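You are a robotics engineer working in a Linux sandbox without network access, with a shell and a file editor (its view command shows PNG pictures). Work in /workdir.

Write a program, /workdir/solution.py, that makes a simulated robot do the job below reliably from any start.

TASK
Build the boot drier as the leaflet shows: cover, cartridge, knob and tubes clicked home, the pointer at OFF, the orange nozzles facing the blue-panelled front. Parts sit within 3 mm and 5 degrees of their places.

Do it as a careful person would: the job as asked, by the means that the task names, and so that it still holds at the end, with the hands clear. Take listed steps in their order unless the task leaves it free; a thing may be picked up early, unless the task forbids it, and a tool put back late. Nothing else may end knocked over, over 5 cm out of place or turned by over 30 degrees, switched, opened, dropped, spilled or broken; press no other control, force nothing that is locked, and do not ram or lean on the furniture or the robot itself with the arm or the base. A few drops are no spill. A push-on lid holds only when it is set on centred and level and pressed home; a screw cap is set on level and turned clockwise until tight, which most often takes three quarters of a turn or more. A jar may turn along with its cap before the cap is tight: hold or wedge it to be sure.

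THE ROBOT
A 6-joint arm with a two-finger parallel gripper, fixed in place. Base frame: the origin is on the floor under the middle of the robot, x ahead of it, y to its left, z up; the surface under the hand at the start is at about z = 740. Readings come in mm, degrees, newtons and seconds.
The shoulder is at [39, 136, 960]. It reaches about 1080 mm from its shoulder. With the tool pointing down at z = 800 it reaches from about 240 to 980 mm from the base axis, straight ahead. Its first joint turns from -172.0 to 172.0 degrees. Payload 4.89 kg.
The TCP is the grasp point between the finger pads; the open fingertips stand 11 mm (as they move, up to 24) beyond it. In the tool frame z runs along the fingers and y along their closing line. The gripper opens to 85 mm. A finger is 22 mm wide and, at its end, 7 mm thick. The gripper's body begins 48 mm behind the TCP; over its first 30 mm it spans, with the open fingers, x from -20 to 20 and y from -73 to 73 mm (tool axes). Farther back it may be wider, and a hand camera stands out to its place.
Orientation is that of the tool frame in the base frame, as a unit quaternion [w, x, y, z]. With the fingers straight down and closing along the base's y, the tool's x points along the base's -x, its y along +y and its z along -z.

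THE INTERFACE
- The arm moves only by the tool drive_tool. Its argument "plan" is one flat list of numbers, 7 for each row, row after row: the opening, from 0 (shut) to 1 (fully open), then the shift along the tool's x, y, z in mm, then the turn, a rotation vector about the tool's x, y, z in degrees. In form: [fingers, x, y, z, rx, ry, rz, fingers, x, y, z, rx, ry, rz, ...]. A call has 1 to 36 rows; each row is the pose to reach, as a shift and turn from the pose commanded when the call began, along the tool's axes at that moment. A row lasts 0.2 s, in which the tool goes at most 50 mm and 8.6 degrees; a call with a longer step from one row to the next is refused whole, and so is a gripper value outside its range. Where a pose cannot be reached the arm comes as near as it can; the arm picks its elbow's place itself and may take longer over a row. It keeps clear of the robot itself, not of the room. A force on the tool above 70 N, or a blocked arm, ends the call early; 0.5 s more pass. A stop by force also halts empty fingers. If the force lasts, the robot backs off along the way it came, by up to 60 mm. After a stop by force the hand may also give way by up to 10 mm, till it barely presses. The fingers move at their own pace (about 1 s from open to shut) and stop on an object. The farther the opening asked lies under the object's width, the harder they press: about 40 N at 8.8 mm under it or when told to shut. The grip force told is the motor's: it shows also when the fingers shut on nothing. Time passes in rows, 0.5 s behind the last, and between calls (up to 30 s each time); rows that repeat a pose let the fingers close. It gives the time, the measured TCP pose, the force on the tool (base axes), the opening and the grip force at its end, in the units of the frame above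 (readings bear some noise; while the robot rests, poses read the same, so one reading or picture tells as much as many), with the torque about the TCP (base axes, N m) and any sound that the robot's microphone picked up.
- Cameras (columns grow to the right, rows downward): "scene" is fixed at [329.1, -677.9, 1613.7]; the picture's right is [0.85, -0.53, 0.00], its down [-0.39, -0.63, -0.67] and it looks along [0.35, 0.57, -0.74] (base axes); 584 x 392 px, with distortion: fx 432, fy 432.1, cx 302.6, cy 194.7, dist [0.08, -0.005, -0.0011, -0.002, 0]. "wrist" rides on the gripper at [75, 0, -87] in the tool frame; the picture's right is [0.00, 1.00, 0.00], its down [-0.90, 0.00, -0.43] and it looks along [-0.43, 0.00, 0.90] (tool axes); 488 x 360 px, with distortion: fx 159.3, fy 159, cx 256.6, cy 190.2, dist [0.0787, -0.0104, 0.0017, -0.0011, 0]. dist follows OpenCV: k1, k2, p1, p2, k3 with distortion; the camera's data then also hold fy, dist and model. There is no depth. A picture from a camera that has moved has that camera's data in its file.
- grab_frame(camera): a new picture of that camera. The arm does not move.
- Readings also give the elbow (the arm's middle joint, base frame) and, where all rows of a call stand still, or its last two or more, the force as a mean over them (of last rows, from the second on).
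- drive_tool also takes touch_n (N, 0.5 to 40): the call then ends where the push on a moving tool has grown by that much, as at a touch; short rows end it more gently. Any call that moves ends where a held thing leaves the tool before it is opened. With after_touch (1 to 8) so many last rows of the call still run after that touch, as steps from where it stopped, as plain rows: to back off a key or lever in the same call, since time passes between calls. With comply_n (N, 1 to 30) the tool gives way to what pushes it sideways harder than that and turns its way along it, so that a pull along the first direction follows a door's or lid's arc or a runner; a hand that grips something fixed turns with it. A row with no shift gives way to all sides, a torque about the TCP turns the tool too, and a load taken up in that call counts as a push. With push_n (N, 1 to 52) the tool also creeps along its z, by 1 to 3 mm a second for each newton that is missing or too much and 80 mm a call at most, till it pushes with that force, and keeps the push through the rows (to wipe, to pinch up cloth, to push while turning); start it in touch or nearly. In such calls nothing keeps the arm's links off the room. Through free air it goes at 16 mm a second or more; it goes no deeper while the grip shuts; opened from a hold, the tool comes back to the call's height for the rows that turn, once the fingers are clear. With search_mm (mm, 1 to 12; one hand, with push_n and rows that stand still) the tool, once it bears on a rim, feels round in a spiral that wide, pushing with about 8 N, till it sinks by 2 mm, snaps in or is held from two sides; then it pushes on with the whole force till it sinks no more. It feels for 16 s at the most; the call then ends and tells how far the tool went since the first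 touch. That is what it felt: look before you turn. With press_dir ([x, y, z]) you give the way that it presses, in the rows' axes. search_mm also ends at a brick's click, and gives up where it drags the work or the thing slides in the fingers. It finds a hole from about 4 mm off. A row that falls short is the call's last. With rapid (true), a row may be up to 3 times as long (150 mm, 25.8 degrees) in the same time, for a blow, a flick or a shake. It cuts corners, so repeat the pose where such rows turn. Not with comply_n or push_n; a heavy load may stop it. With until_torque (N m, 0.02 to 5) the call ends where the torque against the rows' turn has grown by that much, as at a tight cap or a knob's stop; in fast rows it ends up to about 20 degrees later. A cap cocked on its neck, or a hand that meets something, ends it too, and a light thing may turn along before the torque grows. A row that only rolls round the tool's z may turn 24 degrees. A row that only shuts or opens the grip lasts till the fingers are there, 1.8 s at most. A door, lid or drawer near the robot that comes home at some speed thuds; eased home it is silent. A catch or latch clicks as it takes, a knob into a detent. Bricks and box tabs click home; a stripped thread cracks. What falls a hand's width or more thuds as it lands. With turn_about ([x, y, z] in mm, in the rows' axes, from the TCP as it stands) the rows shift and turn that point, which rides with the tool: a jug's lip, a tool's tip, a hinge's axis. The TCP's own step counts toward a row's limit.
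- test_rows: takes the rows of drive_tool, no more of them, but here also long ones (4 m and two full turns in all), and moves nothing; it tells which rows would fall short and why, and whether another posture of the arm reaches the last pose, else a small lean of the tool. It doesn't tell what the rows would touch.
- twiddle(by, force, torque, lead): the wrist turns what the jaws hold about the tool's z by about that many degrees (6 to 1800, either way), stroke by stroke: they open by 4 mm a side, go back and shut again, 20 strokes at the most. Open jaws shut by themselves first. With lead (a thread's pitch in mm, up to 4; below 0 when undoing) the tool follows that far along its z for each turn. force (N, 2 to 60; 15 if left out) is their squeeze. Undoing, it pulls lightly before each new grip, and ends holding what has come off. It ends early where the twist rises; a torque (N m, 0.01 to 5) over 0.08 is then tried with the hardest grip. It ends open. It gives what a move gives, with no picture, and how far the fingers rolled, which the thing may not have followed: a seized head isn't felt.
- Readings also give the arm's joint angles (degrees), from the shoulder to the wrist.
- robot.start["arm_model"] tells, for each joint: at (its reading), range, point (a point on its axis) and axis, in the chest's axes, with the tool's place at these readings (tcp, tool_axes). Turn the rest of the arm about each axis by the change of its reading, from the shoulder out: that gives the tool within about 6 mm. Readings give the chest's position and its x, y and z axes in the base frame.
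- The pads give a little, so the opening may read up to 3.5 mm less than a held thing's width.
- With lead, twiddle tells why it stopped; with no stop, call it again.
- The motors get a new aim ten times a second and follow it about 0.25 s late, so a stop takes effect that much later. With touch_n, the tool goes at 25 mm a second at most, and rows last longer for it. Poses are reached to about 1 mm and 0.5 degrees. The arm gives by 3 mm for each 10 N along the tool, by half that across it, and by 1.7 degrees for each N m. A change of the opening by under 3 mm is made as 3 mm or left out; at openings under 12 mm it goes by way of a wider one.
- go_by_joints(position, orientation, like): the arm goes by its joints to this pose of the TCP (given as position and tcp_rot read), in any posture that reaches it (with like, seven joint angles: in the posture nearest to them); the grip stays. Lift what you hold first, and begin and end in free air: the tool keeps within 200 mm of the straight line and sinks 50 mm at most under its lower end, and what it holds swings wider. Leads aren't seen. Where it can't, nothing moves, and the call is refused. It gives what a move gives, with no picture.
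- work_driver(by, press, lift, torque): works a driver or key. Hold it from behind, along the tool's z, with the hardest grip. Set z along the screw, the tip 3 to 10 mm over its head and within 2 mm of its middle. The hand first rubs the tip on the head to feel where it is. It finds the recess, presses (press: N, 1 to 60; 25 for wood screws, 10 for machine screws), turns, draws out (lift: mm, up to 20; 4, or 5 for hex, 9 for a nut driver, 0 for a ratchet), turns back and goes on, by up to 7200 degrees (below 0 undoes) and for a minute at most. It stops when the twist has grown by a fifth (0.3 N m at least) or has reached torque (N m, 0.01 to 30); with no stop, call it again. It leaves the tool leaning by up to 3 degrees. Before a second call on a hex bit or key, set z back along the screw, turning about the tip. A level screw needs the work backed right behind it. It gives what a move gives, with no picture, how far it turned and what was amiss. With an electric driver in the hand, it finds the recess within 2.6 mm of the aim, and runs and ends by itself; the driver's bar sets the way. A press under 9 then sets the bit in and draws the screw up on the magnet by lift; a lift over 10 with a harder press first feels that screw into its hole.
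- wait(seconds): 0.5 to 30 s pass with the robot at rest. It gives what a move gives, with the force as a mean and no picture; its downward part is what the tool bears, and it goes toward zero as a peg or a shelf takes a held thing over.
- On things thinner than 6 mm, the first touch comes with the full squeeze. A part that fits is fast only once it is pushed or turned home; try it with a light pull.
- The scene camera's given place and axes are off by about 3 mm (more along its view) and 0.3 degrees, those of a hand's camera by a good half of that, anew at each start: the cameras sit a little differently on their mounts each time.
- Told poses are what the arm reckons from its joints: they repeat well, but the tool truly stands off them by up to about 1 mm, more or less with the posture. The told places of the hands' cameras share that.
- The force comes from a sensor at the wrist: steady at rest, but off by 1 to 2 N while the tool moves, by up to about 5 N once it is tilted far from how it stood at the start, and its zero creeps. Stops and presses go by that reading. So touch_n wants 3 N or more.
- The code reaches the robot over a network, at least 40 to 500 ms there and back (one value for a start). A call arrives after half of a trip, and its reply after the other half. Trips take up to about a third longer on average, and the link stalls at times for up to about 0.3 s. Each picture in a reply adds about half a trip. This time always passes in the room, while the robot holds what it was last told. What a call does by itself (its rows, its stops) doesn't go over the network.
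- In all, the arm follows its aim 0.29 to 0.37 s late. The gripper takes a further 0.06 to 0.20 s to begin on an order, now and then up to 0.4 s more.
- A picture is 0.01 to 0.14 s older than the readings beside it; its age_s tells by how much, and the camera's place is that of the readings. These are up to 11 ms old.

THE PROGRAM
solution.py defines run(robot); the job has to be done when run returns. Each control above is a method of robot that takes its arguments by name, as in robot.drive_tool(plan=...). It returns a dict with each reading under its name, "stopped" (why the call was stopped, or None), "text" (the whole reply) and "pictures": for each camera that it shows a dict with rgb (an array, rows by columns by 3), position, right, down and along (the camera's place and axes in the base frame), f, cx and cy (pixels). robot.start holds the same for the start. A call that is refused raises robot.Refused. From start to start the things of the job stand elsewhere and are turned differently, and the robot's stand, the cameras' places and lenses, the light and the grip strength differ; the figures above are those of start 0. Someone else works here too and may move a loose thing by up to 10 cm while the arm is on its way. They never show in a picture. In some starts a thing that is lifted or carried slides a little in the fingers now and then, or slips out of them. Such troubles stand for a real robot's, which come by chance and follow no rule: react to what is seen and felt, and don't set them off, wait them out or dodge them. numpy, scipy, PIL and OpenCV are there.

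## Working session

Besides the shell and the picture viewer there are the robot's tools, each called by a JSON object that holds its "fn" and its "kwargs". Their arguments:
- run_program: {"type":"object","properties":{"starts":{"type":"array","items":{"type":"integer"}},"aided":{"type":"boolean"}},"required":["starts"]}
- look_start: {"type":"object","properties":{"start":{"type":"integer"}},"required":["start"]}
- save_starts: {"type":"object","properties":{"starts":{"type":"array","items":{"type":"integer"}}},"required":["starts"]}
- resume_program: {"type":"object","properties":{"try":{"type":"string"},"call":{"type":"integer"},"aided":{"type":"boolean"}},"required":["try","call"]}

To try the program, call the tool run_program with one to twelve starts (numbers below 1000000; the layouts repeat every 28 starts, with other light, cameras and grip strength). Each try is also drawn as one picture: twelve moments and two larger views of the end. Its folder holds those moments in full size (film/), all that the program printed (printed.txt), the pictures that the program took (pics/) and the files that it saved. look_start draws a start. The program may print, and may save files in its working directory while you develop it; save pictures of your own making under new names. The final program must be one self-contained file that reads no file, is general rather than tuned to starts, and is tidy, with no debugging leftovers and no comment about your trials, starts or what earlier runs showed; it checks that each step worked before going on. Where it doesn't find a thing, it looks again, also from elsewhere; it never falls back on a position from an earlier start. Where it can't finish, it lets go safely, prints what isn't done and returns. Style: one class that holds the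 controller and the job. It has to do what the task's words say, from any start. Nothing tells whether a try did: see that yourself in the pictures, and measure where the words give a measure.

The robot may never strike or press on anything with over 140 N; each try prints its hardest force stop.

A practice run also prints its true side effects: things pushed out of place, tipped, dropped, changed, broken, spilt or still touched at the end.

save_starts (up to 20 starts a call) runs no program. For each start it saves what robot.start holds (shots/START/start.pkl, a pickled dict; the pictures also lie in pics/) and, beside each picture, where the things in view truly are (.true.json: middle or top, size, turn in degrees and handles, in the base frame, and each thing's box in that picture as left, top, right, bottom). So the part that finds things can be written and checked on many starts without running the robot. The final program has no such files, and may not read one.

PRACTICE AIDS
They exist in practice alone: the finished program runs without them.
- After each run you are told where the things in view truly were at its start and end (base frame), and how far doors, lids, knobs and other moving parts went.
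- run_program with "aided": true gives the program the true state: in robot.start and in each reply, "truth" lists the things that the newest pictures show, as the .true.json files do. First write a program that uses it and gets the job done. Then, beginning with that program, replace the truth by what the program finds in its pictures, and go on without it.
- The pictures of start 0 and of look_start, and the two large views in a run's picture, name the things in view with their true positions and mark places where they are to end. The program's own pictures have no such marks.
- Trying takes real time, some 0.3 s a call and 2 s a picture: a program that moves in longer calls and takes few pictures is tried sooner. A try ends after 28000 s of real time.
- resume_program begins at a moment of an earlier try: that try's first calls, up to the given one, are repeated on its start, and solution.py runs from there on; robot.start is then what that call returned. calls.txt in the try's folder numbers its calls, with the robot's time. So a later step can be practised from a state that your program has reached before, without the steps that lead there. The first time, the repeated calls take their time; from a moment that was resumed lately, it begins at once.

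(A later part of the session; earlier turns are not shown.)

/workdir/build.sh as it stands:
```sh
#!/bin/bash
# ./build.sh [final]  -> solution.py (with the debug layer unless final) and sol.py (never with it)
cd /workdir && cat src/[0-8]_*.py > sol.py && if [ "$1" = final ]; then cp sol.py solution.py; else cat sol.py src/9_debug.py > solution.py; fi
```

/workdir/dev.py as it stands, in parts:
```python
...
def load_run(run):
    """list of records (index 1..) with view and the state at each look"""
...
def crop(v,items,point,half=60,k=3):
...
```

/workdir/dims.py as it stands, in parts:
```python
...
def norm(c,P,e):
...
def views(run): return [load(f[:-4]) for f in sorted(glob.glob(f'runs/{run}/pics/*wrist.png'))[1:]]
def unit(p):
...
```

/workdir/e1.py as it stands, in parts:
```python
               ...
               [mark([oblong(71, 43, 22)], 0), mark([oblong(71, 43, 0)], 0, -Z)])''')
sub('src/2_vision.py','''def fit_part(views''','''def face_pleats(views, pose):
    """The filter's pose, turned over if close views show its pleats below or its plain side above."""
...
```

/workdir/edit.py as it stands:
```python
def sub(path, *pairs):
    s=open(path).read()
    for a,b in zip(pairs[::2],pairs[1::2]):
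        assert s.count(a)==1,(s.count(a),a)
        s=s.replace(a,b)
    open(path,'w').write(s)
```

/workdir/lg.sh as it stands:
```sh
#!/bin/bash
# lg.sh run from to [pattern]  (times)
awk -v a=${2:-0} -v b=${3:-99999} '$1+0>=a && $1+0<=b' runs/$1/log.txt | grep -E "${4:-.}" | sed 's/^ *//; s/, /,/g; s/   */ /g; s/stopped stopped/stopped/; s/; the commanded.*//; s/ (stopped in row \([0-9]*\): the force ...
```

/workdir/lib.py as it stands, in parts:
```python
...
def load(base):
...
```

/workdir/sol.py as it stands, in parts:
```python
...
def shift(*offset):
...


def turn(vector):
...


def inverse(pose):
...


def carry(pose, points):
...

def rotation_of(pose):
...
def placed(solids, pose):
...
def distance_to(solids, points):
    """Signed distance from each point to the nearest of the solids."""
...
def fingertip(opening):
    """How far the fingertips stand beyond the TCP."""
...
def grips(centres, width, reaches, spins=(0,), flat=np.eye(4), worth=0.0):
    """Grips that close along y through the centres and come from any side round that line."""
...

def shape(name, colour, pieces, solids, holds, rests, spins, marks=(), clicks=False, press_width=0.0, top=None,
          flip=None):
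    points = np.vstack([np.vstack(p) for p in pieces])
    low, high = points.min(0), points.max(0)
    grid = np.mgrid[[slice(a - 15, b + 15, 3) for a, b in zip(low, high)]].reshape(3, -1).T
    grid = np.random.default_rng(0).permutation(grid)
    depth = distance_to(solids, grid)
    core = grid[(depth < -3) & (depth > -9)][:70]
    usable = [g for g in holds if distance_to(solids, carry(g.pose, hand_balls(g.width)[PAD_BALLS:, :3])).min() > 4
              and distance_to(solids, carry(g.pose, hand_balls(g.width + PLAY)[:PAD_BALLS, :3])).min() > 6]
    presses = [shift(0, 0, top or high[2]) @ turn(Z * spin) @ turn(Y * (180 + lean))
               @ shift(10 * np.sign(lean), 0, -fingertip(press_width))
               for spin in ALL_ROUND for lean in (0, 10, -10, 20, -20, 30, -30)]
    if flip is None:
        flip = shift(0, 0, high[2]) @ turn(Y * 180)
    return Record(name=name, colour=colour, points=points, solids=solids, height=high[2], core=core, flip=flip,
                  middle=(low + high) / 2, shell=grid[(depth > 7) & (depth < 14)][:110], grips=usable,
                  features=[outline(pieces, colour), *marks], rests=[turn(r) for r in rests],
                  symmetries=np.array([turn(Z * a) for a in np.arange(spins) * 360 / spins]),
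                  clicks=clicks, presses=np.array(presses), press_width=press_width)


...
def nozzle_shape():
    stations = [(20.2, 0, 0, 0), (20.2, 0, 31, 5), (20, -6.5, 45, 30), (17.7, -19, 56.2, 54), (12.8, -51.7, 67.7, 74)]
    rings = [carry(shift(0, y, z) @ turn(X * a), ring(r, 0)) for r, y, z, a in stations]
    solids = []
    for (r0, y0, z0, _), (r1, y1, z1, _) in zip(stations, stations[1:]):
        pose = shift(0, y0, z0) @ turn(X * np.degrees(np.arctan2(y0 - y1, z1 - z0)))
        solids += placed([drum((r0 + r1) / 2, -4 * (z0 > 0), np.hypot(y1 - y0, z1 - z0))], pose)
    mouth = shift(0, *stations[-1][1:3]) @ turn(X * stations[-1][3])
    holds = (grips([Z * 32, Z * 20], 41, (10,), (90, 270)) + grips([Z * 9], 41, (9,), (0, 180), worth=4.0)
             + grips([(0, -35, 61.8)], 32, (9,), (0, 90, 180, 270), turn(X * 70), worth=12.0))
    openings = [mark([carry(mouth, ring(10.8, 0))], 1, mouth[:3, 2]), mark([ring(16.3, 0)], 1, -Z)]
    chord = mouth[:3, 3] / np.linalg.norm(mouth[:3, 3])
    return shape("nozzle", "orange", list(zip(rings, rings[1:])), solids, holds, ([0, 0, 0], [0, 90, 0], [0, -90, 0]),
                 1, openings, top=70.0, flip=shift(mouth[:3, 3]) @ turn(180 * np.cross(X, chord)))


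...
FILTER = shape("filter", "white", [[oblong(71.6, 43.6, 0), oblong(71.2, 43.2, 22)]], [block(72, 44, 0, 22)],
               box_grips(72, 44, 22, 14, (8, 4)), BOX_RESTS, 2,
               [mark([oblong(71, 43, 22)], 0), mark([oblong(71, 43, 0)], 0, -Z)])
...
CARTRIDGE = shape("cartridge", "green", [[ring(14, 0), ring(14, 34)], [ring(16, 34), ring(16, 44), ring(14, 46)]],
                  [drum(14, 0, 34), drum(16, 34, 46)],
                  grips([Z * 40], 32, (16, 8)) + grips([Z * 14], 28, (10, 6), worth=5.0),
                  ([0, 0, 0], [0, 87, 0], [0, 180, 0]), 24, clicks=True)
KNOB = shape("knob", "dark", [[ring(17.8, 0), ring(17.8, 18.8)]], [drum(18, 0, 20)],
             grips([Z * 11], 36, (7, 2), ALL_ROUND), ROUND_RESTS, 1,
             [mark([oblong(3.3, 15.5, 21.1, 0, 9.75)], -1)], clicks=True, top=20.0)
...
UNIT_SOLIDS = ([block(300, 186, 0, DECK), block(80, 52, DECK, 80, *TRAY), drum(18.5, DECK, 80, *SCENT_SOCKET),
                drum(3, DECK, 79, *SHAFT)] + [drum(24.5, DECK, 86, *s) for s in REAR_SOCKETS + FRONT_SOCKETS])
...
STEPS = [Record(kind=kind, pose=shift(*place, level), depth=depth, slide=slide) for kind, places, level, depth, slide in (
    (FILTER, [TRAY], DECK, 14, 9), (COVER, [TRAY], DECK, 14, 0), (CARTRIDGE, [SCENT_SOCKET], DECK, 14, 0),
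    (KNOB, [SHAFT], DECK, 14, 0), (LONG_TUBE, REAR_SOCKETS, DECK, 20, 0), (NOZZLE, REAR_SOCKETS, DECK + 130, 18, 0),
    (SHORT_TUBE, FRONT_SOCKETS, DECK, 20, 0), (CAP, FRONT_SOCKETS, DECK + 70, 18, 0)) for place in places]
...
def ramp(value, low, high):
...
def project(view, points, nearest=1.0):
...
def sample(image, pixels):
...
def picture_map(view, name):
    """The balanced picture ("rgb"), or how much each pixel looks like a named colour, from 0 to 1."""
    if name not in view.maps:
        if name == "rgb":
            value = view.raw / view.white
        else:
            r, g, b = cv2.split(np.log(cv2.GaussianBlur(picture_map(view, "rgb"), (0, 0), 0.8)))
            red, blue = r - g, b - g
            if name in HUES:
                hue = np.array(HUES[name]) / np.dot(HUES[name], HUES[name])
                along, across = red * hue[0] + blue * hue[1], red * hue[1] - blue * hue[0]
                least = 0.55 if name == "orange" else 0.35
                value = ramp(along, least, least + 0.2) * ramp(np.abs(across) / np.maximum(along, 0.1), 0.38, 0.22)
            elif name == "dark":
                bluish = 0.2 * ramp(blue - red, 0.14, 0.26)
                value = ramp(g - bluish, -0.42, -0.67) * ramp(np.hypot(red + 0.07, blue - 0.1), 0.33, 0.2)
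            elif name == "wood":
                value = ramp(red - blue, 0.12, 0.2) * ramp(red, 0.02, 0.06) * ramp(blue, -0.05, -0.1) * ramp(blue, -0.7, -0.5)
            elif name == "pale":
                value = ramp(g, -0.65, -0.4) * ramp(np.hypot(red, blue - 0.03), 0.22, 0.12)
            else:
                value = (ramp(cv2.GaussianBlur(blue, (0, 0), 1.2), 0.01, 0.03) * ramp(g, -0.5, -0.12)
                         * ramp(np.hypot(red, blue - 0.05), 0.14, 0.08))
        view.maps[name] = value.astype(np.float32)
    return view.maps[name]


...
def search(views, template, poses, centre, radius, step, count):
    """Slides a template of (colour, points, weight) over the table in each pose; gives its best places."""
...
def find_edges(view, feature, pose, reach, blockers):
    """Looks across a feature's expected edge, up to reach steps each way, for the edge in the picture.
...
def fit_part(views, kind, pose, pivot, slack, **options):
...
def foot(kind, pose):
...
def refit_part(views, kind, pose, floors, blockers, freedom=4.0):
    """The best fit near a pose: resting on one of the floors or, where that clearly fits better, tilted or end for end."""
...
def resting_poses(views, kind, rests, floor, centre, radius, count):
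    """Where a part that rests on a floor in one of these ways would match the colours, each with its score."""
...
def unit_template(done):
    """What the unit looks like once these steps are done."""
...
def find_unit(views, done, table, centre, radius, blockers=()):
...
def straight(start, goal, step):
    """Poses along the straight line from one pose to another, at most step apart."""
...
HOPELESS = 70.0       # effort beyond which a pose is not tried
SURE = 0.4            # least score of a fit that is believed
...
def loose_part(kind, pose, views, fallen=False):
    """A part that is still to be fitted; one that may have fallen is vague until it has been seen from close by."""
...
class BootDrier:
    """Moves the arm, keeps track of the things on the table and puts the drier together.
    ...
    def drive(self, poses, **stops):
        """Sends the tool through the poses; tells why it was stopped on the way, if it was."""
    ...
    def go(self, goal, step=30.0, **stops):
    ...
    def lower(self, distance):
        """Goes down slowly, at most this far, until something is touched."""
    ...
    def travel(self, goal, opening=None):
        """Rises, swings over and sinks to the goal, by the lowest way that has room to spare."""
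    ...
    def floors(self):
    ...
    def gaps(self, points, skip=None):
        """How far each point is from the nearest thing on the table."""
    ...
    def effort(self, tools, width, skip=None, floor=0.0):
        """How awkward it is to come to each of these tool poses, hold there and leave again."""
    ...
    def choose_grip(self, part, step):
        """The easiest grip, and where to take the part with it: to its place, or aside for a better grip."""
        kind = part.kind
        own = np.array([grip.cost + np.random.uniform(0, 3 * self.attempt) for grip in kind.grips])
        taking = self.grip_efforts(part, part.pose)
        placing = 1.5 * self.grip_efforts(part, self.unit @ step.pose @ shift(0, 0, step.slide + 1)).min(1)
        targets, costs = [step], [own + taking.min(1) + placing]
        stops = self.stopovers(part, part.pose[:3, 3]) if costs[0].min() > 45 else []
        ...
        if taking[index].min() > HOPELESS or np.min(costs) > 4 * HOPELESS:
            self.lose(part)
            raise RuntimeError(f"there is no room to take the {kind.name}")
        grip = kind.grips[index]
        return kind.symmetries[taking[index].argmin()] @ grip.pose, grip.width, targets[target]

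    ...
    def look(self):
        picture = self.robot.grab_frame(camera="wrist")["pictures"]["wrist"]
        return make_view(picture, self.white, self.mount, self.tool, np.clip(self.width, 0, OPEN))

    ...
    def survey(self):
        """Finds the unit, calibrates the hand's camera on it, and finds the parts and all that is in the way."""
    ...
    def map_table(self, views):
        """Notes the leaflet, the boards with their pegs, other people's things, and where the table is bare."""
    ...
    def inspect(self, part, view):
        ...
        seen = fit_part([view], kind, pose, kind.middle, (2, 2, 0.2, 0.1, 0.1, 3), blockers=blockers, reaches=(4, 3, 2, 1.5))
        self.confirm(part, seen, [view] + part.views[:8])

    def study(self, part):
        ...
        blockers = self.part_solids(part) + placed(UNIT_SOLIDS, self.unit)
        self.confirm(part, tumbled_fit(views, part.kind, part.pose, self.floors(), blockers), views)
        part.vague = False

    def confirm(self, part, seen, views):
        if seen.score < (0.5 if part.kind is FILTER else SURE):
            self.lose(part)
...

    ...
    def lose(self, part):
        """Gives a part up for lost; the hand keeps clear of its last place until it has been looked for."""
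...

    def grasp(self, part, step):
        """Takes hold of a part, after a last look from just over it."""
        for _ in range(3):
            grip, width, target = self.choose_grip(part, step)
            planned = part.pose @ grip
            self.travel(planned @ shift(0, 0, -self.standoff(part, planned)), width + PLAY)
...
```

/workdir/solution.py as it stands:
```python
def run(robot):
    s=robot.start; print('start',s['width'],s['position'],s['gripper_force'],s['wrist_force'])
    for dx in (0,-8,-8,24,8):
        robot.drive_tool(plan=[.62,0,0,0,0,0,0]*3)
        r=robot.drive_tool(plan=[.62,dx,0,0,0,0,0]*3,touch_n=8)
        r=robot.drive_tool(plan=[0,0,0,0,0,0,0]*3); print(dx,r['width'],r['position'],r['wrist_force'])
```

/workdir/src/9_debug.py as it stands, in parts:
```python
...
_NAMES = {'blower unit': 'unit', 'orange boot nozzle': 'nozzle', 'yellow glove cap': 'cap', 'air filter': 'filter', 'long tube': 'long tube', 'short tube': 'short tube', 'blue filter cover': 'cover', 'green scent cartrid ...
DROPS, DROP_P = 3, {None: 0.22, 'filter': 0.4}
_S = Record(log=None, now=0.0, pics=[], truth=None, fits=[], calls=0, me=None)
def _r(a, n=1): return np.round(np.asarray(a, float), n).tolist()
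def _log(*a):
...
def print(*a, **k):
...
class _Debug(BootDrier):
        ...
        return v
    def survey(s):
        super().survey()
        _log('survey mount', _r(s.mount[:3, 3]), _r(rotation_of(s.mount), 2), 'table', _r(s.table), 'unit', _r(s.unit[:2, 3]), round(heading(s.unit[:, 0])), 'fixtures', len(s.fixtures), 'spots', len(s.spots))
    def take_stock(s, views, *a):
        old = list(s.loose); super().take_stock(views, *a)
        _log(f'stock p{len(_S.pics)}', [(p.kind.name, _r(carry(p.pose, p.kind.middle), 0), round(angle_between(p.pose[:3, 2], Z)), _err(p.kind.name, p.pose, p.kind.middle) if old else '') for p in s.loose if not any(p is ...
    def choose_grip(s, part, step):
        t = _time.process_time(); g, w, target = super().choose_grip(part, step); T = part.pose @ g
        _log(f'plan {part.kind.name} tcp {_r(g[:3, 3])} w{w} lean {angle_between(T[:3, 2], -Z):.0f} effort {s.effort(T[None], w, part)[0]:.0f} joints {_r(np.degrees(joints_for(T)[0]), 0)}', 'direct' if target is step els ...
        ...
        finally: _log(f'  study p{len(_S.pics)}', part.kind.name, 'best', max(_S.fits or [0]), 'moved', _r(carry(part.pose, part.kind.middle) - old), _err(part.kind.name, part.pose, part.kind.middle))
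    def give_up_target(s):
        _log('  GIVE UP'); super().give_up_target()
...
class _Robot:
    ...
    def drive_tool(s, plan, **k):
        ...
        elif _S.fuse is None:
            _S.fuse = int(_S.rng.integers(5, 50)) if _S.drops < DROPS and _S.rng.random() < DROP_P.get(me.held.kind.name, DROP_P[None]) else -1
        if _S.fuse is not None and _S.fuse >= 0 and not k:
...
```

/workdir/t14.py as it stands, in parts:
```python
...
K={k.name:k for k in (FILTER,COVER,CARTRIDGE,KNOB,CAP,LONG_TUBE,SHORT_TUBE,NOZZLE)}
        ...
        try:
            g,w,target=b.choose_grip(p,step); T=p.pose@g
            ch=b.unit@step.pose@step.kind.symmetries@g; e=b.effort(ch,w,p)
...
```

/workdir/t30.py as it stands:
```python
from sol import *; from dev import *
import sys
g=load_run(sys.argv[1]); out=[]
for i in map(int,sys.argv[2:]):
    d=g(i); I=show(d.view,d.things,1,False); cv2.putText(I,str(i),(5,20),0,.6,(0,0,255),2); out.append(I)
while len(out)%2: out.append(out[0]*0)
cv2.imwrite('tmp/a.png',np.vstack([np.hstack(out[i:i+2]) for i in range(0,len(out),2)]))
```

```bash
cd /workdir && W=200 ./lg.sh 018_start22 500 600 'plan|inspect'; W=200 ./lg.sh 018_start19 770 850 'plan|inspect|held|lower'; python3 t30.py 018_start19 37 66 && cp tmp/a.png tmp/b.png && python3 t30.py 018_start22 40 45 && python3 -c "
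import cv2,numpy as np
cv2.imwrite('tmp/a.png',np.vstack([cv2.imread('tmp/b.png'),cv2.imread('tmp/a.png')]))"
```

```text
514.8 c202 plan nozzle tcp [-0.0,-0.0,45.1] w41 lean 0 effort 1 joints [62.0,56.0,57.0,-0.0,-0.0,3.0] direct 0.1s
527.5 c206 inspect p40 nozzle [0.46,0.35,0.45,0.4,0.26] moved [0.0,0.0,0.0] err [5.8,-4.6,0.6] yaw 19.5 tilt 0.0/0
581.5 c230 plan nozzle tcp [-0.0,-0.0,45.1] w41 lean 0 effort 1 joints [62.0,57.0,57.0,-0.0,-0.0,-17.0] direct 0.2s
775.1 c271 plan long tube tcp [6.3,10.8,119.0] w38 lean 0 effort 8 joints [-24.0,38.0,97.0,0.0,-0.0,9.0] STOPOVER 6.8s
808.3 c275 inspect p64 long tube [0.56,0.52,0.29,0.46,0.45,0.28,0.69] moved [-0.3,-0.1,-0.1] err [-1.0,-0.7,0.1] yaw -179.5 tilt 89.9/90
836.0 c284 held p65 [0.87,0.88,0.86,0.88] w 37.6 change [-0.4,-0.6,-0.2] [0.0,-0.1,-0.5] err [-0.7,0.0,0.6] yaw 179.7 tilt 90.1/90
840.4 c286 lower aside 5.8 above -0.2 tilt 0.1 twist 0.0 lean 0 -> aside 0.7 above -0.5 tilt 0.3 twist 0.0 lean 0 [-0.7,-0.4,1.0]
844.5 c289 inspect p66 long tube [0.1,0.09,0.1,0.09,0.08,0.1,0.1] moved [0.0,0.0,0.0] err [2.4,10.7,0.5] yaw -179.9 tilt 90.3/90
```

View /workdir/tmp/a.png

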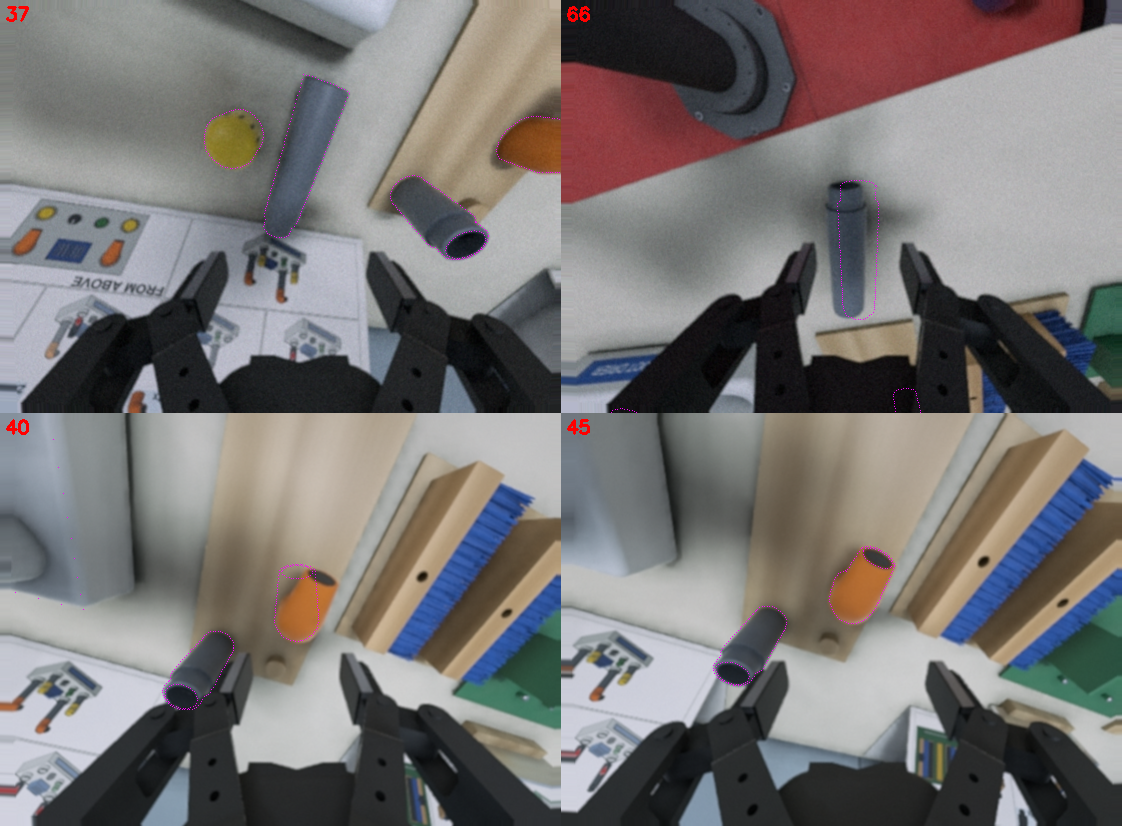

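```bash
cd /workdir && cat > t40.py <<'E'
from sol import *; from dev import *
for run,idx in (('018_start19',(33,37,43,55,62,71)),('018_start17',(50,53,59,66,72)),('018_start23',(33,)),('015_start18',(58,))):
  g=load_run(run)
  for i in idx:
    d=g(i); v=d.view; L=np.log(cv2.GaussianBlur(picture_map(v,'rgb'),(0,0),.8))
    def col(p):
        px=project(v,np.array(p,float).reshape(-1,3)); ok=sample(v.free,px)>.9
        if not ok.any(): return None
        c=np.median(sample(L,px)[ok],0); return np.round([c[0]-c[1],c[2]-c[1],c[1],np.median(sample(picture_map(v,'dark'),px)[ok])],2).tolist()
    T=[t for t in d.truth if 'tube' in t['name'] and t['tilt']>20]
    if T: print(run[4:],i,col([np.array(T[0]['centre'])+[a,b,8] for a,b in((0,0),(5,0),(0,5),(-5,-5))]),'deck',col(carry(d.unit,[(0,0,66),(140,0,66),(-140,0,66)])),'sides',[col(carry(d.unit,p)) for p in [(0,93,30),(150,0,30),(-150,0,30)] if np.dot(carry(inverse(d.unit),v.pose[:3,3])[:2]-p[:2],p[:2])>3000])
E
python3 t40.py
```

```text
start19 33 [-0.10999999940395355, 0.15000000596046448, -0.5799999833106995, 1.0] deck [-0.03999999910593033, 0.09000000357627869, 0.03999999910593033, 0.0] sides []
start19 37 [-0.12999999523162842, 0.15000000596046448, -0.6899999976158142, 1.0] deck None sides [None]
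start19 43 [-0.11999999731779099, 0.1599999964237213, -0.6700000166893005, 1.0] deck None sides [None]
start19 55 [-0.12999999523162842, 0.17000000178813934, -0.9200000166893005, 1.0] deck None sides [[-0.03999999910593033, 0.019999999552965164, -0.20000000298023224, 0.0]]
start19 62 [-0.11999999731779099, 0.1599999964237213, -0.5699999928474426, 1.0] deck None sides [None]
start19 71 [-0.11999999731779099, 0.1599999964237213, -0.8500000238418579, 1.0] deck None sides [[-0.029999999329447746, 0.009999999776482582, -0.12999999523162842, 0.0]]
start17 50 [-0.10999999940395355, 0.14000000059604645, -0.8500000238418579, 1.0] deck [-0.019999999552965164, 0.07000000029802322, 0.05000000074505806, 0.0] sides [[-0.029999999329447746, 0.029999999329447746, -0.23999999463558197, 0.0]]
start17 53 [-0.11999999731779099, 0.14000000059604645, -0.9399999976158142, 1.0] deck None sides [[-0.03999999910593033, 0.009999999776482582, -0.25, 0.0]]
start17 59 [-0.12999999523162842, 0.14000000059604645, -1.059999942779541, 1.0] deck [-0.05000000074505806, 0.07999999821186066, -0.07000000029802322, 0.0] sides []
start17 66 [-0.11999999731779099, 0.14000000059604645, -0.9399999976158142, 1.0] deck [-0.05999999865889549, 0.05999999865889549, -0.3700000047683716, 0.44999998807907104] sides []
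start17 72 [-0.12999999523162842, 0.15000000596046448, -1.0199999809265137, 1.0] deck [-0.05000000074505806, 0.07999999821186066, -0.029999999329447746, 0.0] sides []
start23 33 [-0.09000000357627869, 0.10999999940395355, -0.9100000262260437, 1.0] deck None sides []
start18 58 [-0.11999999731779099, 0.1599999964237213, -0.9300000071525574, 1.0] deck [-0.07000000029802322, 0.09000000357627869, -0.17000000178813934, 0.0] sides [[-0.029999999329447746, 0.009999999776482582, -0.36000001430511475, 0.0]]
```

```bash
cd /workdir && cat > t41.py <<'E'
from sol import *; from dev import *
import glob,sys
o={}
for r in sorted(glob.glob('runs/018*'))[::2]+sorted(glob.glob('runs/016*'))[::3]:
    g=load_run(r[5:]); V=[g(i).view for i in range(1,9)]; d=g(12); B=placed(UNIT_SOLIDS,d.unit)+[s for p in d.loose for s in placed(p.kind.solids,p.pose)]
    for p in d.loose:
        if p.kind.colour=='dark':
            f=fit_part(V,p.kind,p.pose,p.kind.middle,(2,2,.1,.1,.1,3),blockers=placed(UNIT_SOLIDS,d.unit))
            s=resting_poses(V,p.kind,p.kind.rests[:1],d.unit[2,3]+4,p.pose[:3,3],12,1)[0][0]
            o.setdefault(p.kind.name,[]).append((f.score,s,f.score*s))
    o.setdefault('unit',[]).append((find_unit(V,[],740,d.unit[:3,3],30).score,search(V,unit_template([]),[shift(0,0,740)@turn(rotation_of(d.unit))],d.unit[:3,3],10,5.,1)[0][0]))
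for k,v in o.items(): print(k,'min',np.min(v,0).round(2),'med',np.median(v,0).round(2))
s=[]
for run,i in (('018_start19',38),('018_start19',56),('018_start19',63),('018_start19',72),('018_start17',54),('018_start17',67),('018_start23',34),('018_start21',35)):
    g=load_run(run); V=[g(n).view for n in (i-2,i-1,i)]; d=g(i); p=[p for p in d.loose if p.kind.colour=='dark' and (p.pose[2,2]<.95 or p.kind is KNOB)][-1]
    s.append(round(refit_part(V,p.kind,p.pose,d.unit[2,3]+np.array([0,8,66]),placed(UNIT_SOLIDS,d.unit)).score,2))
print(np.array(s))
E
python3 t41.py > tmp/o2 & sleep 3; python3 - <<'E'
from edit import sub
sub('src/2_vision.py','bluish = 0.2 * ramp(blue - red, 0.14, 0.26)','bluish = 0.4 * ramp(blue - red, 0.02, 0.26) - 0.2')
E
./build.sh; python3 t41.py; wait; echo OLD; cat tmp/o2
```

```text
long tube min [0.78 0.69 0.55] med [0.85 0.72 0.61]
short tube min [0.76 0.66 0.54] med [0.85 0.71 0.59]
knob min [0.86 0.71 0.61] med [0.87 0.77 0.68]
unit min [0.57 3.42] med [0.63 3.5 ]
[0.4  0.63 0.49 0.61 0.66 0.79 0.71 0.85]
OLD
long tube min [0.77 0.69 0.53] med [0.84 0.71 0.59]
short tube min [0.76 0.68 0.54] med [0.84 0.72 0.61]
knob min [0.85 0.68 0.57] med [0.87 0.77 0.66]
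unit min [0.57 3.42] med [0.63 3.5 ]
[0.38 0.6  0.47 0.58 0.63 0.74 0.69 0.77]
```

```bash
cd /workdir && cat > t42.py <<'E'
from sol import *; from dev import *
g=load_run('018_start19'); i=38; V=[g(n).view for n in (i-2,i-1,i)]; d=g(i); p=[p for p in d.loose if p.pose[2,2]<.95][-1]
B=placed(UNIT_SOLIDS,d.unit)+[s for q in d.loose if q is not p for s in placed(q.kind.solids,q.pose)]
f=refit_part(V,p.kind,p.pose,d.unit[2,3]+np.array([0,8,66]),B); out=[]
for v in V:
    e=find_edges(v,p.kind.features[0],f.pose,2.,B); print(len(e.weight),e.weight.mean().round(2),np.abs(e.offset).mean().round(2),e.offset.mean().round(2),e.inside.mean().round(2),e.outside.mean().round(2))
    c=carry(f.pose,p.kind.middle); out.append(crop(v,[(p.kind.features,f.pose)],c,90,2))
    M=cv2.resize(picture_map(v,'dark'),None,fx=2,fy=2); u=project(v,c)*2; out.append(cv2.cvtColor((cv2.getRectSubPix(M,(360,360),tuple(map(float,u)))*255).astype(np.uint8),cv2.COLOR_GRAY2BGR))
cv2.imwrite('tmp/a.png',np.vstack([np.hstack(out[::2]),np.hstack(out[1::2])]))
E
python3 t42.py
```

```text
108 0.9 0.57 -0.01 0.97 0.69
129 0.8 0.73 -0.27 0.99 0.55
96 0.68 0.75 -0.18 1.0 0.2
```

View /workdir/tmp/a.png

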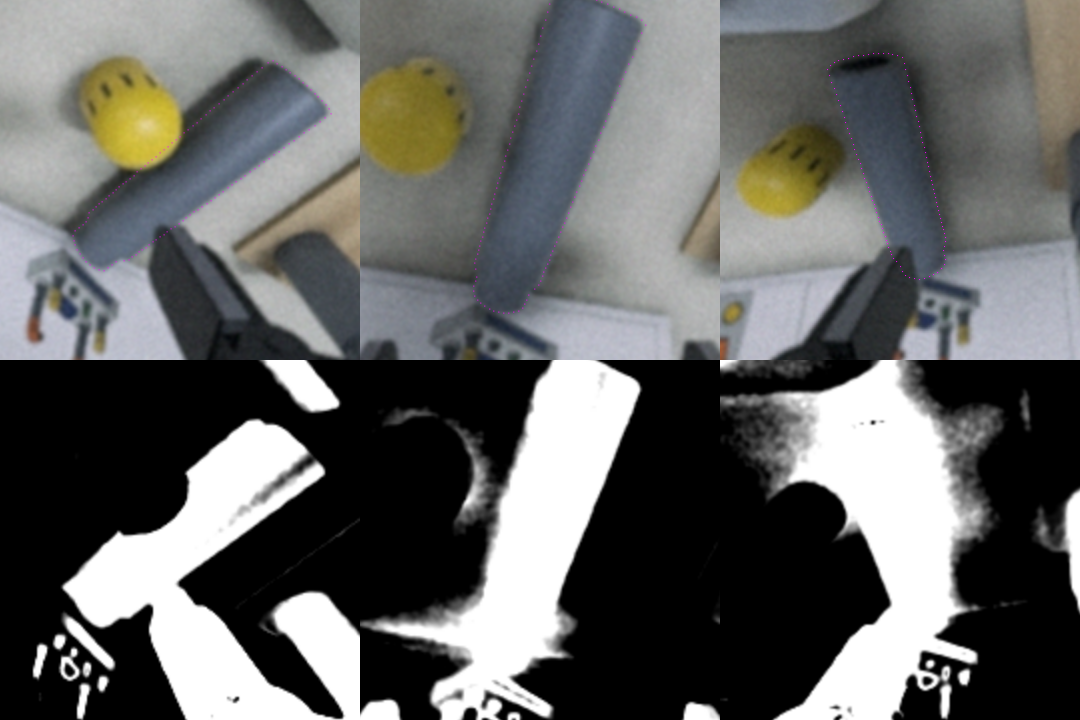

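```bash
cd /workdir && python3 - <<'E'
from edit import sub
sub('src/2_vision.py','''                bluish = 0.4 * ramp(blue - red, 0.02, 0.26) - 0.2
''','''                bluish = 0.2 * ramp(blue - red, 0.14, 0.26) - 0.7 * ramp(blue - red, 0.11, -0.02)
''')
E
./build.sh; python3 t41.py & python3 t42.py; wait
```

```text
108 0.88 0.63 -0.15 0.96 0.75
129 0.79 0.72 -0.27 0.99 0.83
96 0.67 0.74 -0.05 1.0 0.54
long tube min [0.75 0.62 0.48] med [0.83 0.68 0.57]
short tube min [0.74 0.53 0.43] med [0.84 0.64 0.55]
knob min [0.86 0.67 0.58] med [0.87 0.76 0.67]
unit min [0.57 3.42] med [0.63 3.5 ]
[0.48 0.68 0.53 0.65 0.68 0.86 0.75 0.9 ]
```

View /workdir/tmp/a.png

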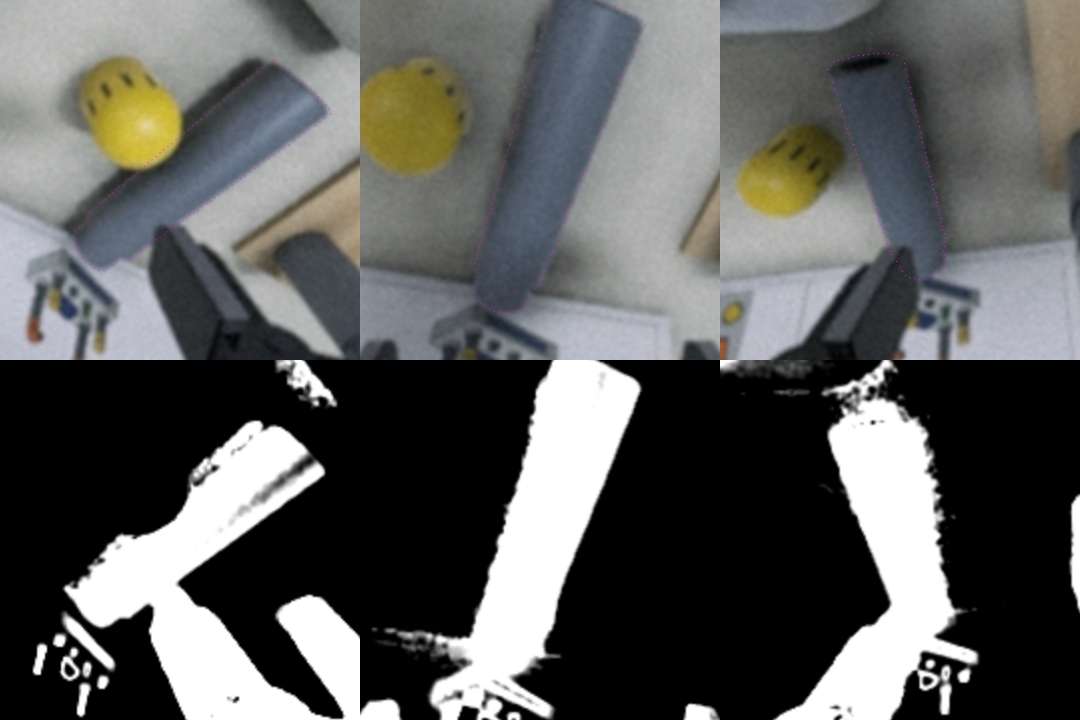

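```bash
cd /workdir && cat > e1.py <<'E'
from edit import sub
sub('src/2_vision.py','- 0.7 * ramp(blue - red, 0.11, -0.02)','- 0.45 * ramp(blue - red, 0.1, -0.02)')
sub('src/1_shapes.py','grips([(0, -35, 61.8)], 32, (9,)','grips([(0, -35, 61.8)], 37, (9,)',
'''    presses = [shift(0, 0, top or high[2]) @ turn(Z * spin) @ turn(Y * (180 + lean))
               @ shift(10 * np.sign(lean), 0, -fingertip(press_width))
               for spin in ALL_ROUND for lean in (0, 10, -10, 20, -20, 30, -30)]
''','',
'presses=np.array(presses), press_width','presses=shift(0, 0, top or high[2]) @ tips_down(press_width), press_width',
'''def shape(name''','''def tips_down(opening):
    """Tool poses in which the fingertips bear on the origin from above."""
    return np.array([turn(Z * spin) @ turn(Y * (180 + lean)) @ shift(10 * np.sign(lean), 0, -fingertip(opening))
                     for spin in ALL_ROUND for lean in (0, 10, -10, 20, -20, 30, -30)])


def shape(name''')
sub('src/4_job.py',
'''            self.lose(part)
            raise RuntimeError(f"there is no room to take the {kind.name}")
        grip = kind''','''            return None
        grip = kind''',
'''        """The easiest grip, and where to take the part with it: to its place, or aside for a better grip."""''',
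'''        """The easiest grip, if there is one, and where to take the part: to its place, or aside for a better grip."""''',
'''            grip, width, target = self.choose_grip(part, step)
''','''            plan = self.choose_grip(part, step)
            if not plan:
                self.drag_clear(part)
                raise RuntimeError(f"there was no room to take the {part.kind.name}")
            grip, width, target = plan
''',
'''    def grasp(self, part, step):''','''    def drag_clear(self, part):
        """Drags a fallen part to where it has more room, with the fingertips on its top; it is then looked for anew."""
        solids, core = placed(part.kind.solids, part.pose), carry(part.pose, part.kind.core)
        middle = min((solid.pose[:3, 3] for solid in solids), key=lambda centre: np.linalg.norm(centre - core.mean(0)))
        line = middle + np.outer(np.arange(0, 150, 2), Z)
        tools = shift(line[np.argmax(distance_to(solids, line) > 0)]) @ tips_down(0)
        core[:, 2] = foot(part.kind, part.pose) + 25
        ways = np.array([45 * turn(Z * a)[:3, 0] for a in ALL_ROUND])
        room = sum(np.minimum(self.gaps(core + share * ways[:, None], part), 40).mean(1) for share in (0.4, 1))
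        way = ways[np.argmax(room - 0.02 * np.linalg.norm(middle + ways - self.unit[:3, 3], axis=1)
                             + np.random.uniform(0, 0.5 * self.attempt, len(ways)))]
        efforts = np.maximum(self.effort(tools, 0, part), self.effort(shift(way) @ tools, 0, part))
        self.lose(part)
        if part.fallen and efforts.min() < HOPELESS:
            self.travel(shift(0, 0, 25) @ tools[efforts.argmin()], 0)
            self.lower(33)
            self.drive([self.tool] * 3 + list(straight(self.tool, shift(way) @ self.tool, 3)), push_n=10,
                       press_dir=(-self.tool[2, :3]).tolist())
            self.go(shift(0, 0, 50) @ self.tool, 10)

    def grasp(self, part, step):''',
'''        self.confirm(part, seen, [view] + part.views[:8])''','''        self.confirm(part, seen, [view] + part.views[:8], SURE)''',
'''self.floors(), blockers), views)''','''self.floors(), blockers), views, 0.8 * SURE)''',
'''    def confirm(self, part, seen, views):
        if seen.score < (0.5 if part.kind is FILTER else SURE):''','''    def confirm(self, part, seen, views, least):
        """Takes over a loose part's new pose, or gives the part up for lost if it fits too badly."""
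        if seen.score < least * (1.3 if part.kind is FILTER else 1):''')
sub('src/9_debug.py',
'''g, w, target = super().choose_grip(part, step); T = part.pose @ g''','''plan = super().choose_grip(part, step)
        if not plan: return None
        g, w, target = plan; T = part.pose @ g''',
'''    def give_up_target(s):''','''    def drag_clear(s, part):
        _log('  DRAG from', _r(carry(part.pose, part.kind.middle), 0)); super().drag_clear(part); _log('  DRAG end', _r(s.tool[:3, 3], 0))
    def set_fingers(s, o):
        super().set_fingers(o)
        if o == 0: _log('  closed', s.width)
    def give_up_target(s):''',
'''    def survey(s):
''','''    def survey(s):
        if RESUME:
            import base64; D = _pickle.loads(base64.b64decode(RESUME)); K = {st.kind.name: st.kind for st in STEPS}
            s.done, s.todo = STEPS[:D['done']], STEPS[D.pop('done'):]
            s.loose = [loose_part(K[n], p, [], f) for n, p, f in D.pop('loose')]; vars(s).update(D); return
''',
'_S = Record(','RESUME = None\n_S = Record(')
sub('t14.py',"g,w,target=b.choose_grip(p,step);","plan=b.choose_grip(p,step)\n            if not plan: raise RuntimeError\n            g,w,target=plan;")
E
python3 e1.py && ./build.sh && cat > mkresume.py <<'E'
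# mkresume.py RUN PIC [DROPS]: solution.py that takes up the state noted at that picture; prints the call to resume from
from sol import *; from dev import *
import sys,base64,subprocess,re
run,n=sys.argv[1],int(sys.argv[2]); g=load_run(run); d=g(12)
b=BootDrier(Record(start=pickle.load(open('shots/0/start.pkl','rb')))); b.unit=d.unit; b.table=d.unit[2,3]; b.loose=d.loose
b.map_table([g(i).view for i in range(1,9)]); d=g(n)
D=dict(white=d.white,mount=d.mount,table=b.table,unit=d.unit,done=d.done,fixtures=b.fixtures,clutter=b.clutter,boards=b.boards,spots=b.spots,
       loose=[(p.kind.name,p.pose,abs(p.pose[2,2])<.95 and p.kind is not CARTRIDGE) for p in d.loose])
subprocess.run('./build.sh'); s=open('solution.py').read().replace('RESUME = None','RESUME = '+repr(base64.b64encode(pickle.dumps(D))))
s=re.sub(r'DROPS, DROP_P = \d+','DROPS, DROP_P = '+(sys.argv[3] if len(sys.argv)>3 else '0'),s); open('solution.py','w').write(s)
print('call',[int(l.split()[0]) for l in open(f'runs/{run}/calls.txt') if 'grab_frame' in l][n-1]-1,'held',d.held and d.held.kind.name)
E
python3 mkresume.py 018_start26 37
```

```text
call 186 held None
```

{"fn": "resume_program", "kwargs": {"try": "018_start26", "call": 186, "aided": true}}

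```text
start 26: the program crashed; ended at 448 s after 0 calls; force stops 0; side effects: none; picture: runs/020_start26/film.png
truly, at the start (base frame, mm): blower unit middle [557.0, -208.0, 783.0], turned 7.0 degrees; orange boot nozzle middle [560.0, 68.0, 788.0], turned -88.0 degrees; orange boot nozzle middle [601.0, -558.0, 788.0], turned -82.0 degrees; yellow glove cap middle [786.0, 143.0, 767.0], turned 118.0 degrees; yellow glove cap middle [347.0, -245.0, 767.0], turned 180.0 degrees; air filter middle [597.0, -447.0, 758.0], turned 35.0 degrees; long tube middle [652.0, 71.0, 822.0], turned -88.0 degrees; long tube middle [692.0, -546.0, 822.0], turned -82.0 degrees; short tube middle [655.0, -3.0, 792.0], turned -88.0 degrees; short tube middle [682.0, -472.0, 792.0], turned -82.0 degrees; blue filter cover middle [439.0, 28.0, 762.0], turned -88.0 degrees; green scent cartridge middle [528.0, -494.0, 771.0], turned -82.0 degrees; timer knob middle [451.0, -495.0, 758.0], turned 50.0 degrees; filter board middle [573.0, -525.0, 752.0], turned -82.0 degrees; handle board middle [510.0, -730.0, 813.0], turned 0.0 degrees; long green panel middle [510.0, -770.0, 769.0], turned 0.0 degrees
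truly, at the end (base frame, mm): blower unit middle [557.0, -208.0, 783.0], turned 7.0 degrees; orange boot nozzle middle [568.0, -91.0, 759.0], turned -114.0 degrees; orange boot nozzle middle [601.0, -559.0, 788.0], turned -82.0 degrees; yellow glove cap middle [786.0, 143.0, 767.0], turned 118.0 degrees; air filter middle [552.0, -164.0, 817.0], turned 7.0 degrees; long tube middle [447.0, -170.0, 880.0], turned -128.0 degrees; long tube middle [655.0, -145.0, 880.0], turned -48.0 degrees; short tube middle [655.0, -3.0, 792.0], turned -88.0 degrees; short tube middle [682.0, -472.0, 792.0], turned -82.0 degrees; blue filter cover middle [552.0, -164.0, 820.0], turned -173.0 degrees; green scent cartridge middle [527.0, -258.0, 829.0], turned -59.0 degrees; timer knob middle [598.0, -249.0, 816.0], turned 7.0 degrees; cover board middle [539.0, 31.0, 752.0], turned -88.0 degrees; blue side brush middle [550.0, 171.0, 773.0], turned -90.0 degrees; side brush board middle [550.0, 215.0, 755.0], turned -90.0 degrees; blue side brush middle [550.0, 259.0, 773.0], turned -90.0 degrees
Traceback (most recent call last):
  File "solution.py", line 1695, in run
    _S.rng = np.random.default_rng(int(robot.start['pictures']['scene']['rgb'].astype(np.int64).sum()))
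                                       ~~~~~~~~~~~~~~~~~~~~~~~^^^^^^^^^
KeyError: 'scene'
```

```bash
cd /workdir && python3 - <<'E'
from edit import sub
sub('src/9_debug.py',"default_rng(int(robot.start","default_rng(0 if RESUME else SEED + int(robot.start","RESUME = None\n","RESUME = None\nSEED = 1\n")
E
python3 mkresume.py 018_start26 37
```

```text
call 186 held None
```

{"fn": "resume_program", "kwargs": {"try": "018_start26", "call": 186, "aided": true}}

```text
start 26: the program ran to its end; ended at 1267 s after 313 calls; force stops 0; side effects: none; picture: runs/021_start26/film.png
truly, at the start (base frame, mm): blower unit middle [557.0, -208.0, 783.0], turned 7.0 degrees; orange boot nozzle middle [560.0, 68.0, 788.0], turned -88.0 degrees; orange boot nozzle middle [601.0, -558.0, 788.0], turned -82.0 degrees; yellow glove cap middle [786.0, 143.0, 767.0], turned 118.0 degrees; yellow glove cap middle [347.0, -245.0, 767.0], turned 180.0 degrees; air filter middle [597.0, -447.0, 758.0], turned 35.0 degrees; long tube middle [652.0, 71.0, 822.0], turned -88.0 degrees; long tube middle [692.0, -546.0, 822.0], turned -82.0 degrees; short tube middle [655.0, -3.0, 792.0], turned -88.0 degrees; short tube middle [682.0, -472.0, 792.0], turned -82.0 degrees; blue filter cover middle [439.0, 28.0, 762.0], turned -88.0 degrees; green scent cartridge middle [528.0, -494.0, 771.0], turned -82.0 degrees; timer knob middle [451.0, -495.0, 758.0], turned 50.0 degrees; filter board middle [573.0, -525.0, 752.0], turned -82.0 degrees; handle board middle [510.0, -730.0, 813.0], turned 0.0 degrees; long green panel middle [510.0, -770.0, 769.0], turned 0.0 degrees
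truly, at the end (base frame, mm): blower unit middle [552.0, -208.0, 783.0], turned 6.0 degrees; orange boot nozzle middle [445.0, -185.0, 976.0], turned 8.0 degrees; orange boot nozzle middle [653.0, -163.0, 976.0], turned 5.0 degrees; yellow glove cap middle [669.0, -246.0, 904.0], turned 84.0 degrees; yellow glove cap middle [446.0, -269.0, 904.0], turned -159.0 degrees; air filter middle [547.0, -164.0, 817.0], turned 6.0 degrees; long tube middle [442.0, -168.0, 880.0], turned -128.0 degrees; long tube middle [651.0, -146.0, 880.0], turned -49.0 degrees; short tube middle [669.0, -247.0, 850.0], turned -115.0 degrees; short tube middle [446.0, -270.0, 850.0], turned -90.0 degrees; blue filter cover middle [548.0, -164.0, 820.0], turned -174.0 degrees; green scent cartridge middle [521.0, -257.0, 829.0], turned -60.0 degrees; timer knob middle [593.0, -249.0, 816.0], turned 6.0 degrees; cover board middle [539.0, 31.0, 752.0], turned -88.0 degrees; blue side brush middle [550.0, 171.0, 773.0], turned -90.0 degrees
The boot drier is built.
```

```bash
cd /workdir && W=170 ./lg.sh 021_start26 0 9999 'INJ|TROUBLE|study|stock|GIVE|DRAG|STOPOVER|Trace|END' | head -30
```

```text
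474.6 c12 study p3 nozzle best 0.73 moved [0.2,-0.9,-1.7] err [0.3,-0.6,0.8] yaw 1.4 tilt 89.7/90
474.6 c12 DRAG from [568.0,-92.0,760.0]
508.7 c19 DRAG end [517.0,-70.0,839.0]
508.7 c19 TROUBLE there was no room to take the nozzle
527.8 c31 stock p6 [('nozzle',[558.0,-90.0,762.0],90,'err [0.7,-1.1,-0.4] yaw 57.6 tilt 90.0/98')]
558.6 c43 study p9 nozzle best 0.7 moved [0.6,0.3,2.5] err [1.3,-0.7,2.0] yaw -0.7 tilt 97.5/98
558.6 c43 DRAG from [558.0,-90.0,764.0]
595.2 c50 DRAG end [507.0,-82.0,848.0]
595.2 c50 TROUBLE there was no room to take the nozzle
614.1 c62 stock p12 []
642.7 c80 stock p20 [('nozzle',[520.0,-97.0,760.0],85,'err [0.5,0.2,2.3] yaw 21.3 tilt 85.0/90')]
679.2 c90 study p23 nozzle best 0.71 moved [0.2,-0.1,0.2] err [0.7,0.1,2.5] yaw 11.3 tilt 87.0/90
679.2 c90 DRAG from [520.0,-97.0,761.0]
715.0 c97 DRAG end [470.0,-76.0,842.0]
715.0 c97 TROUBLE there was no room to take the nozzle
730.3 c107 stock p26 [('nozzle',[510.0,-95.0,764.0],96,'err [0.8,-0.4,1.6] yaw -2.4 tilt 96.4/98')]
751.9 c116 study p29 nozzle best 0.66 moved [0.2,-0.3,0.4] err [1.0,-0.8,2.0] yaw 1.3 tilt 100.4/98
751.9 c116 DRAG from [510.0,-96.0,764.0]
787.4 c123 DRAG end [459.0,-74.0,848.0]
787.4 c123 TROUBLE there was no room to take the nozzle
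802.4 c133 stock p32 [('nozzle',[471.0,-81.0,763.0],96,'err [0.5,-0.3,1.2] yaw -3.4 tilt 96.1/98')]
820.5 c140 study p35 nozzle best 0.72 moved [0.3,0.3,0.1] err [0.8,-0.0,1.3] yaw -2.3 tilt 96.5/98
820.5 c140 plan nozzle tcp [14.1,-31.4,60.5] w37 lean 27 effort 11 joints [-15.0,21.0,136.0,3.0,-27.0,59.0] STOPOVER 2.6s
907.2 c169 study p41 nozzle best 0.77 moved [-0.4,0.1,-2.1] err [1.3,0.8,1.5] yaw -7.2 tilt 90.5/90
1266.9 c313 END 12
```

```bash
cd /workdir && python3 - <<'E'
from edit import sub
sub('src/9_debug.py',"DROPS, DROP_P = 3, {None: 0.22, 'filter': 0.4}","DROPS, DROP_P = 4, {None: 0.25, 'filter': 0.6, 'long tube': 0.1, 'knob': 0.15}",
"_S.fuse = int(_S.rng.integers(5, 50))","_S.fuse = int(_S.rng.integers(10, 45))")
sub('src/4_job.py',"[45 * turn(Z * a)","[60 * turn(Z * a)")
E
./build.sh
```

```text
(no output)
```

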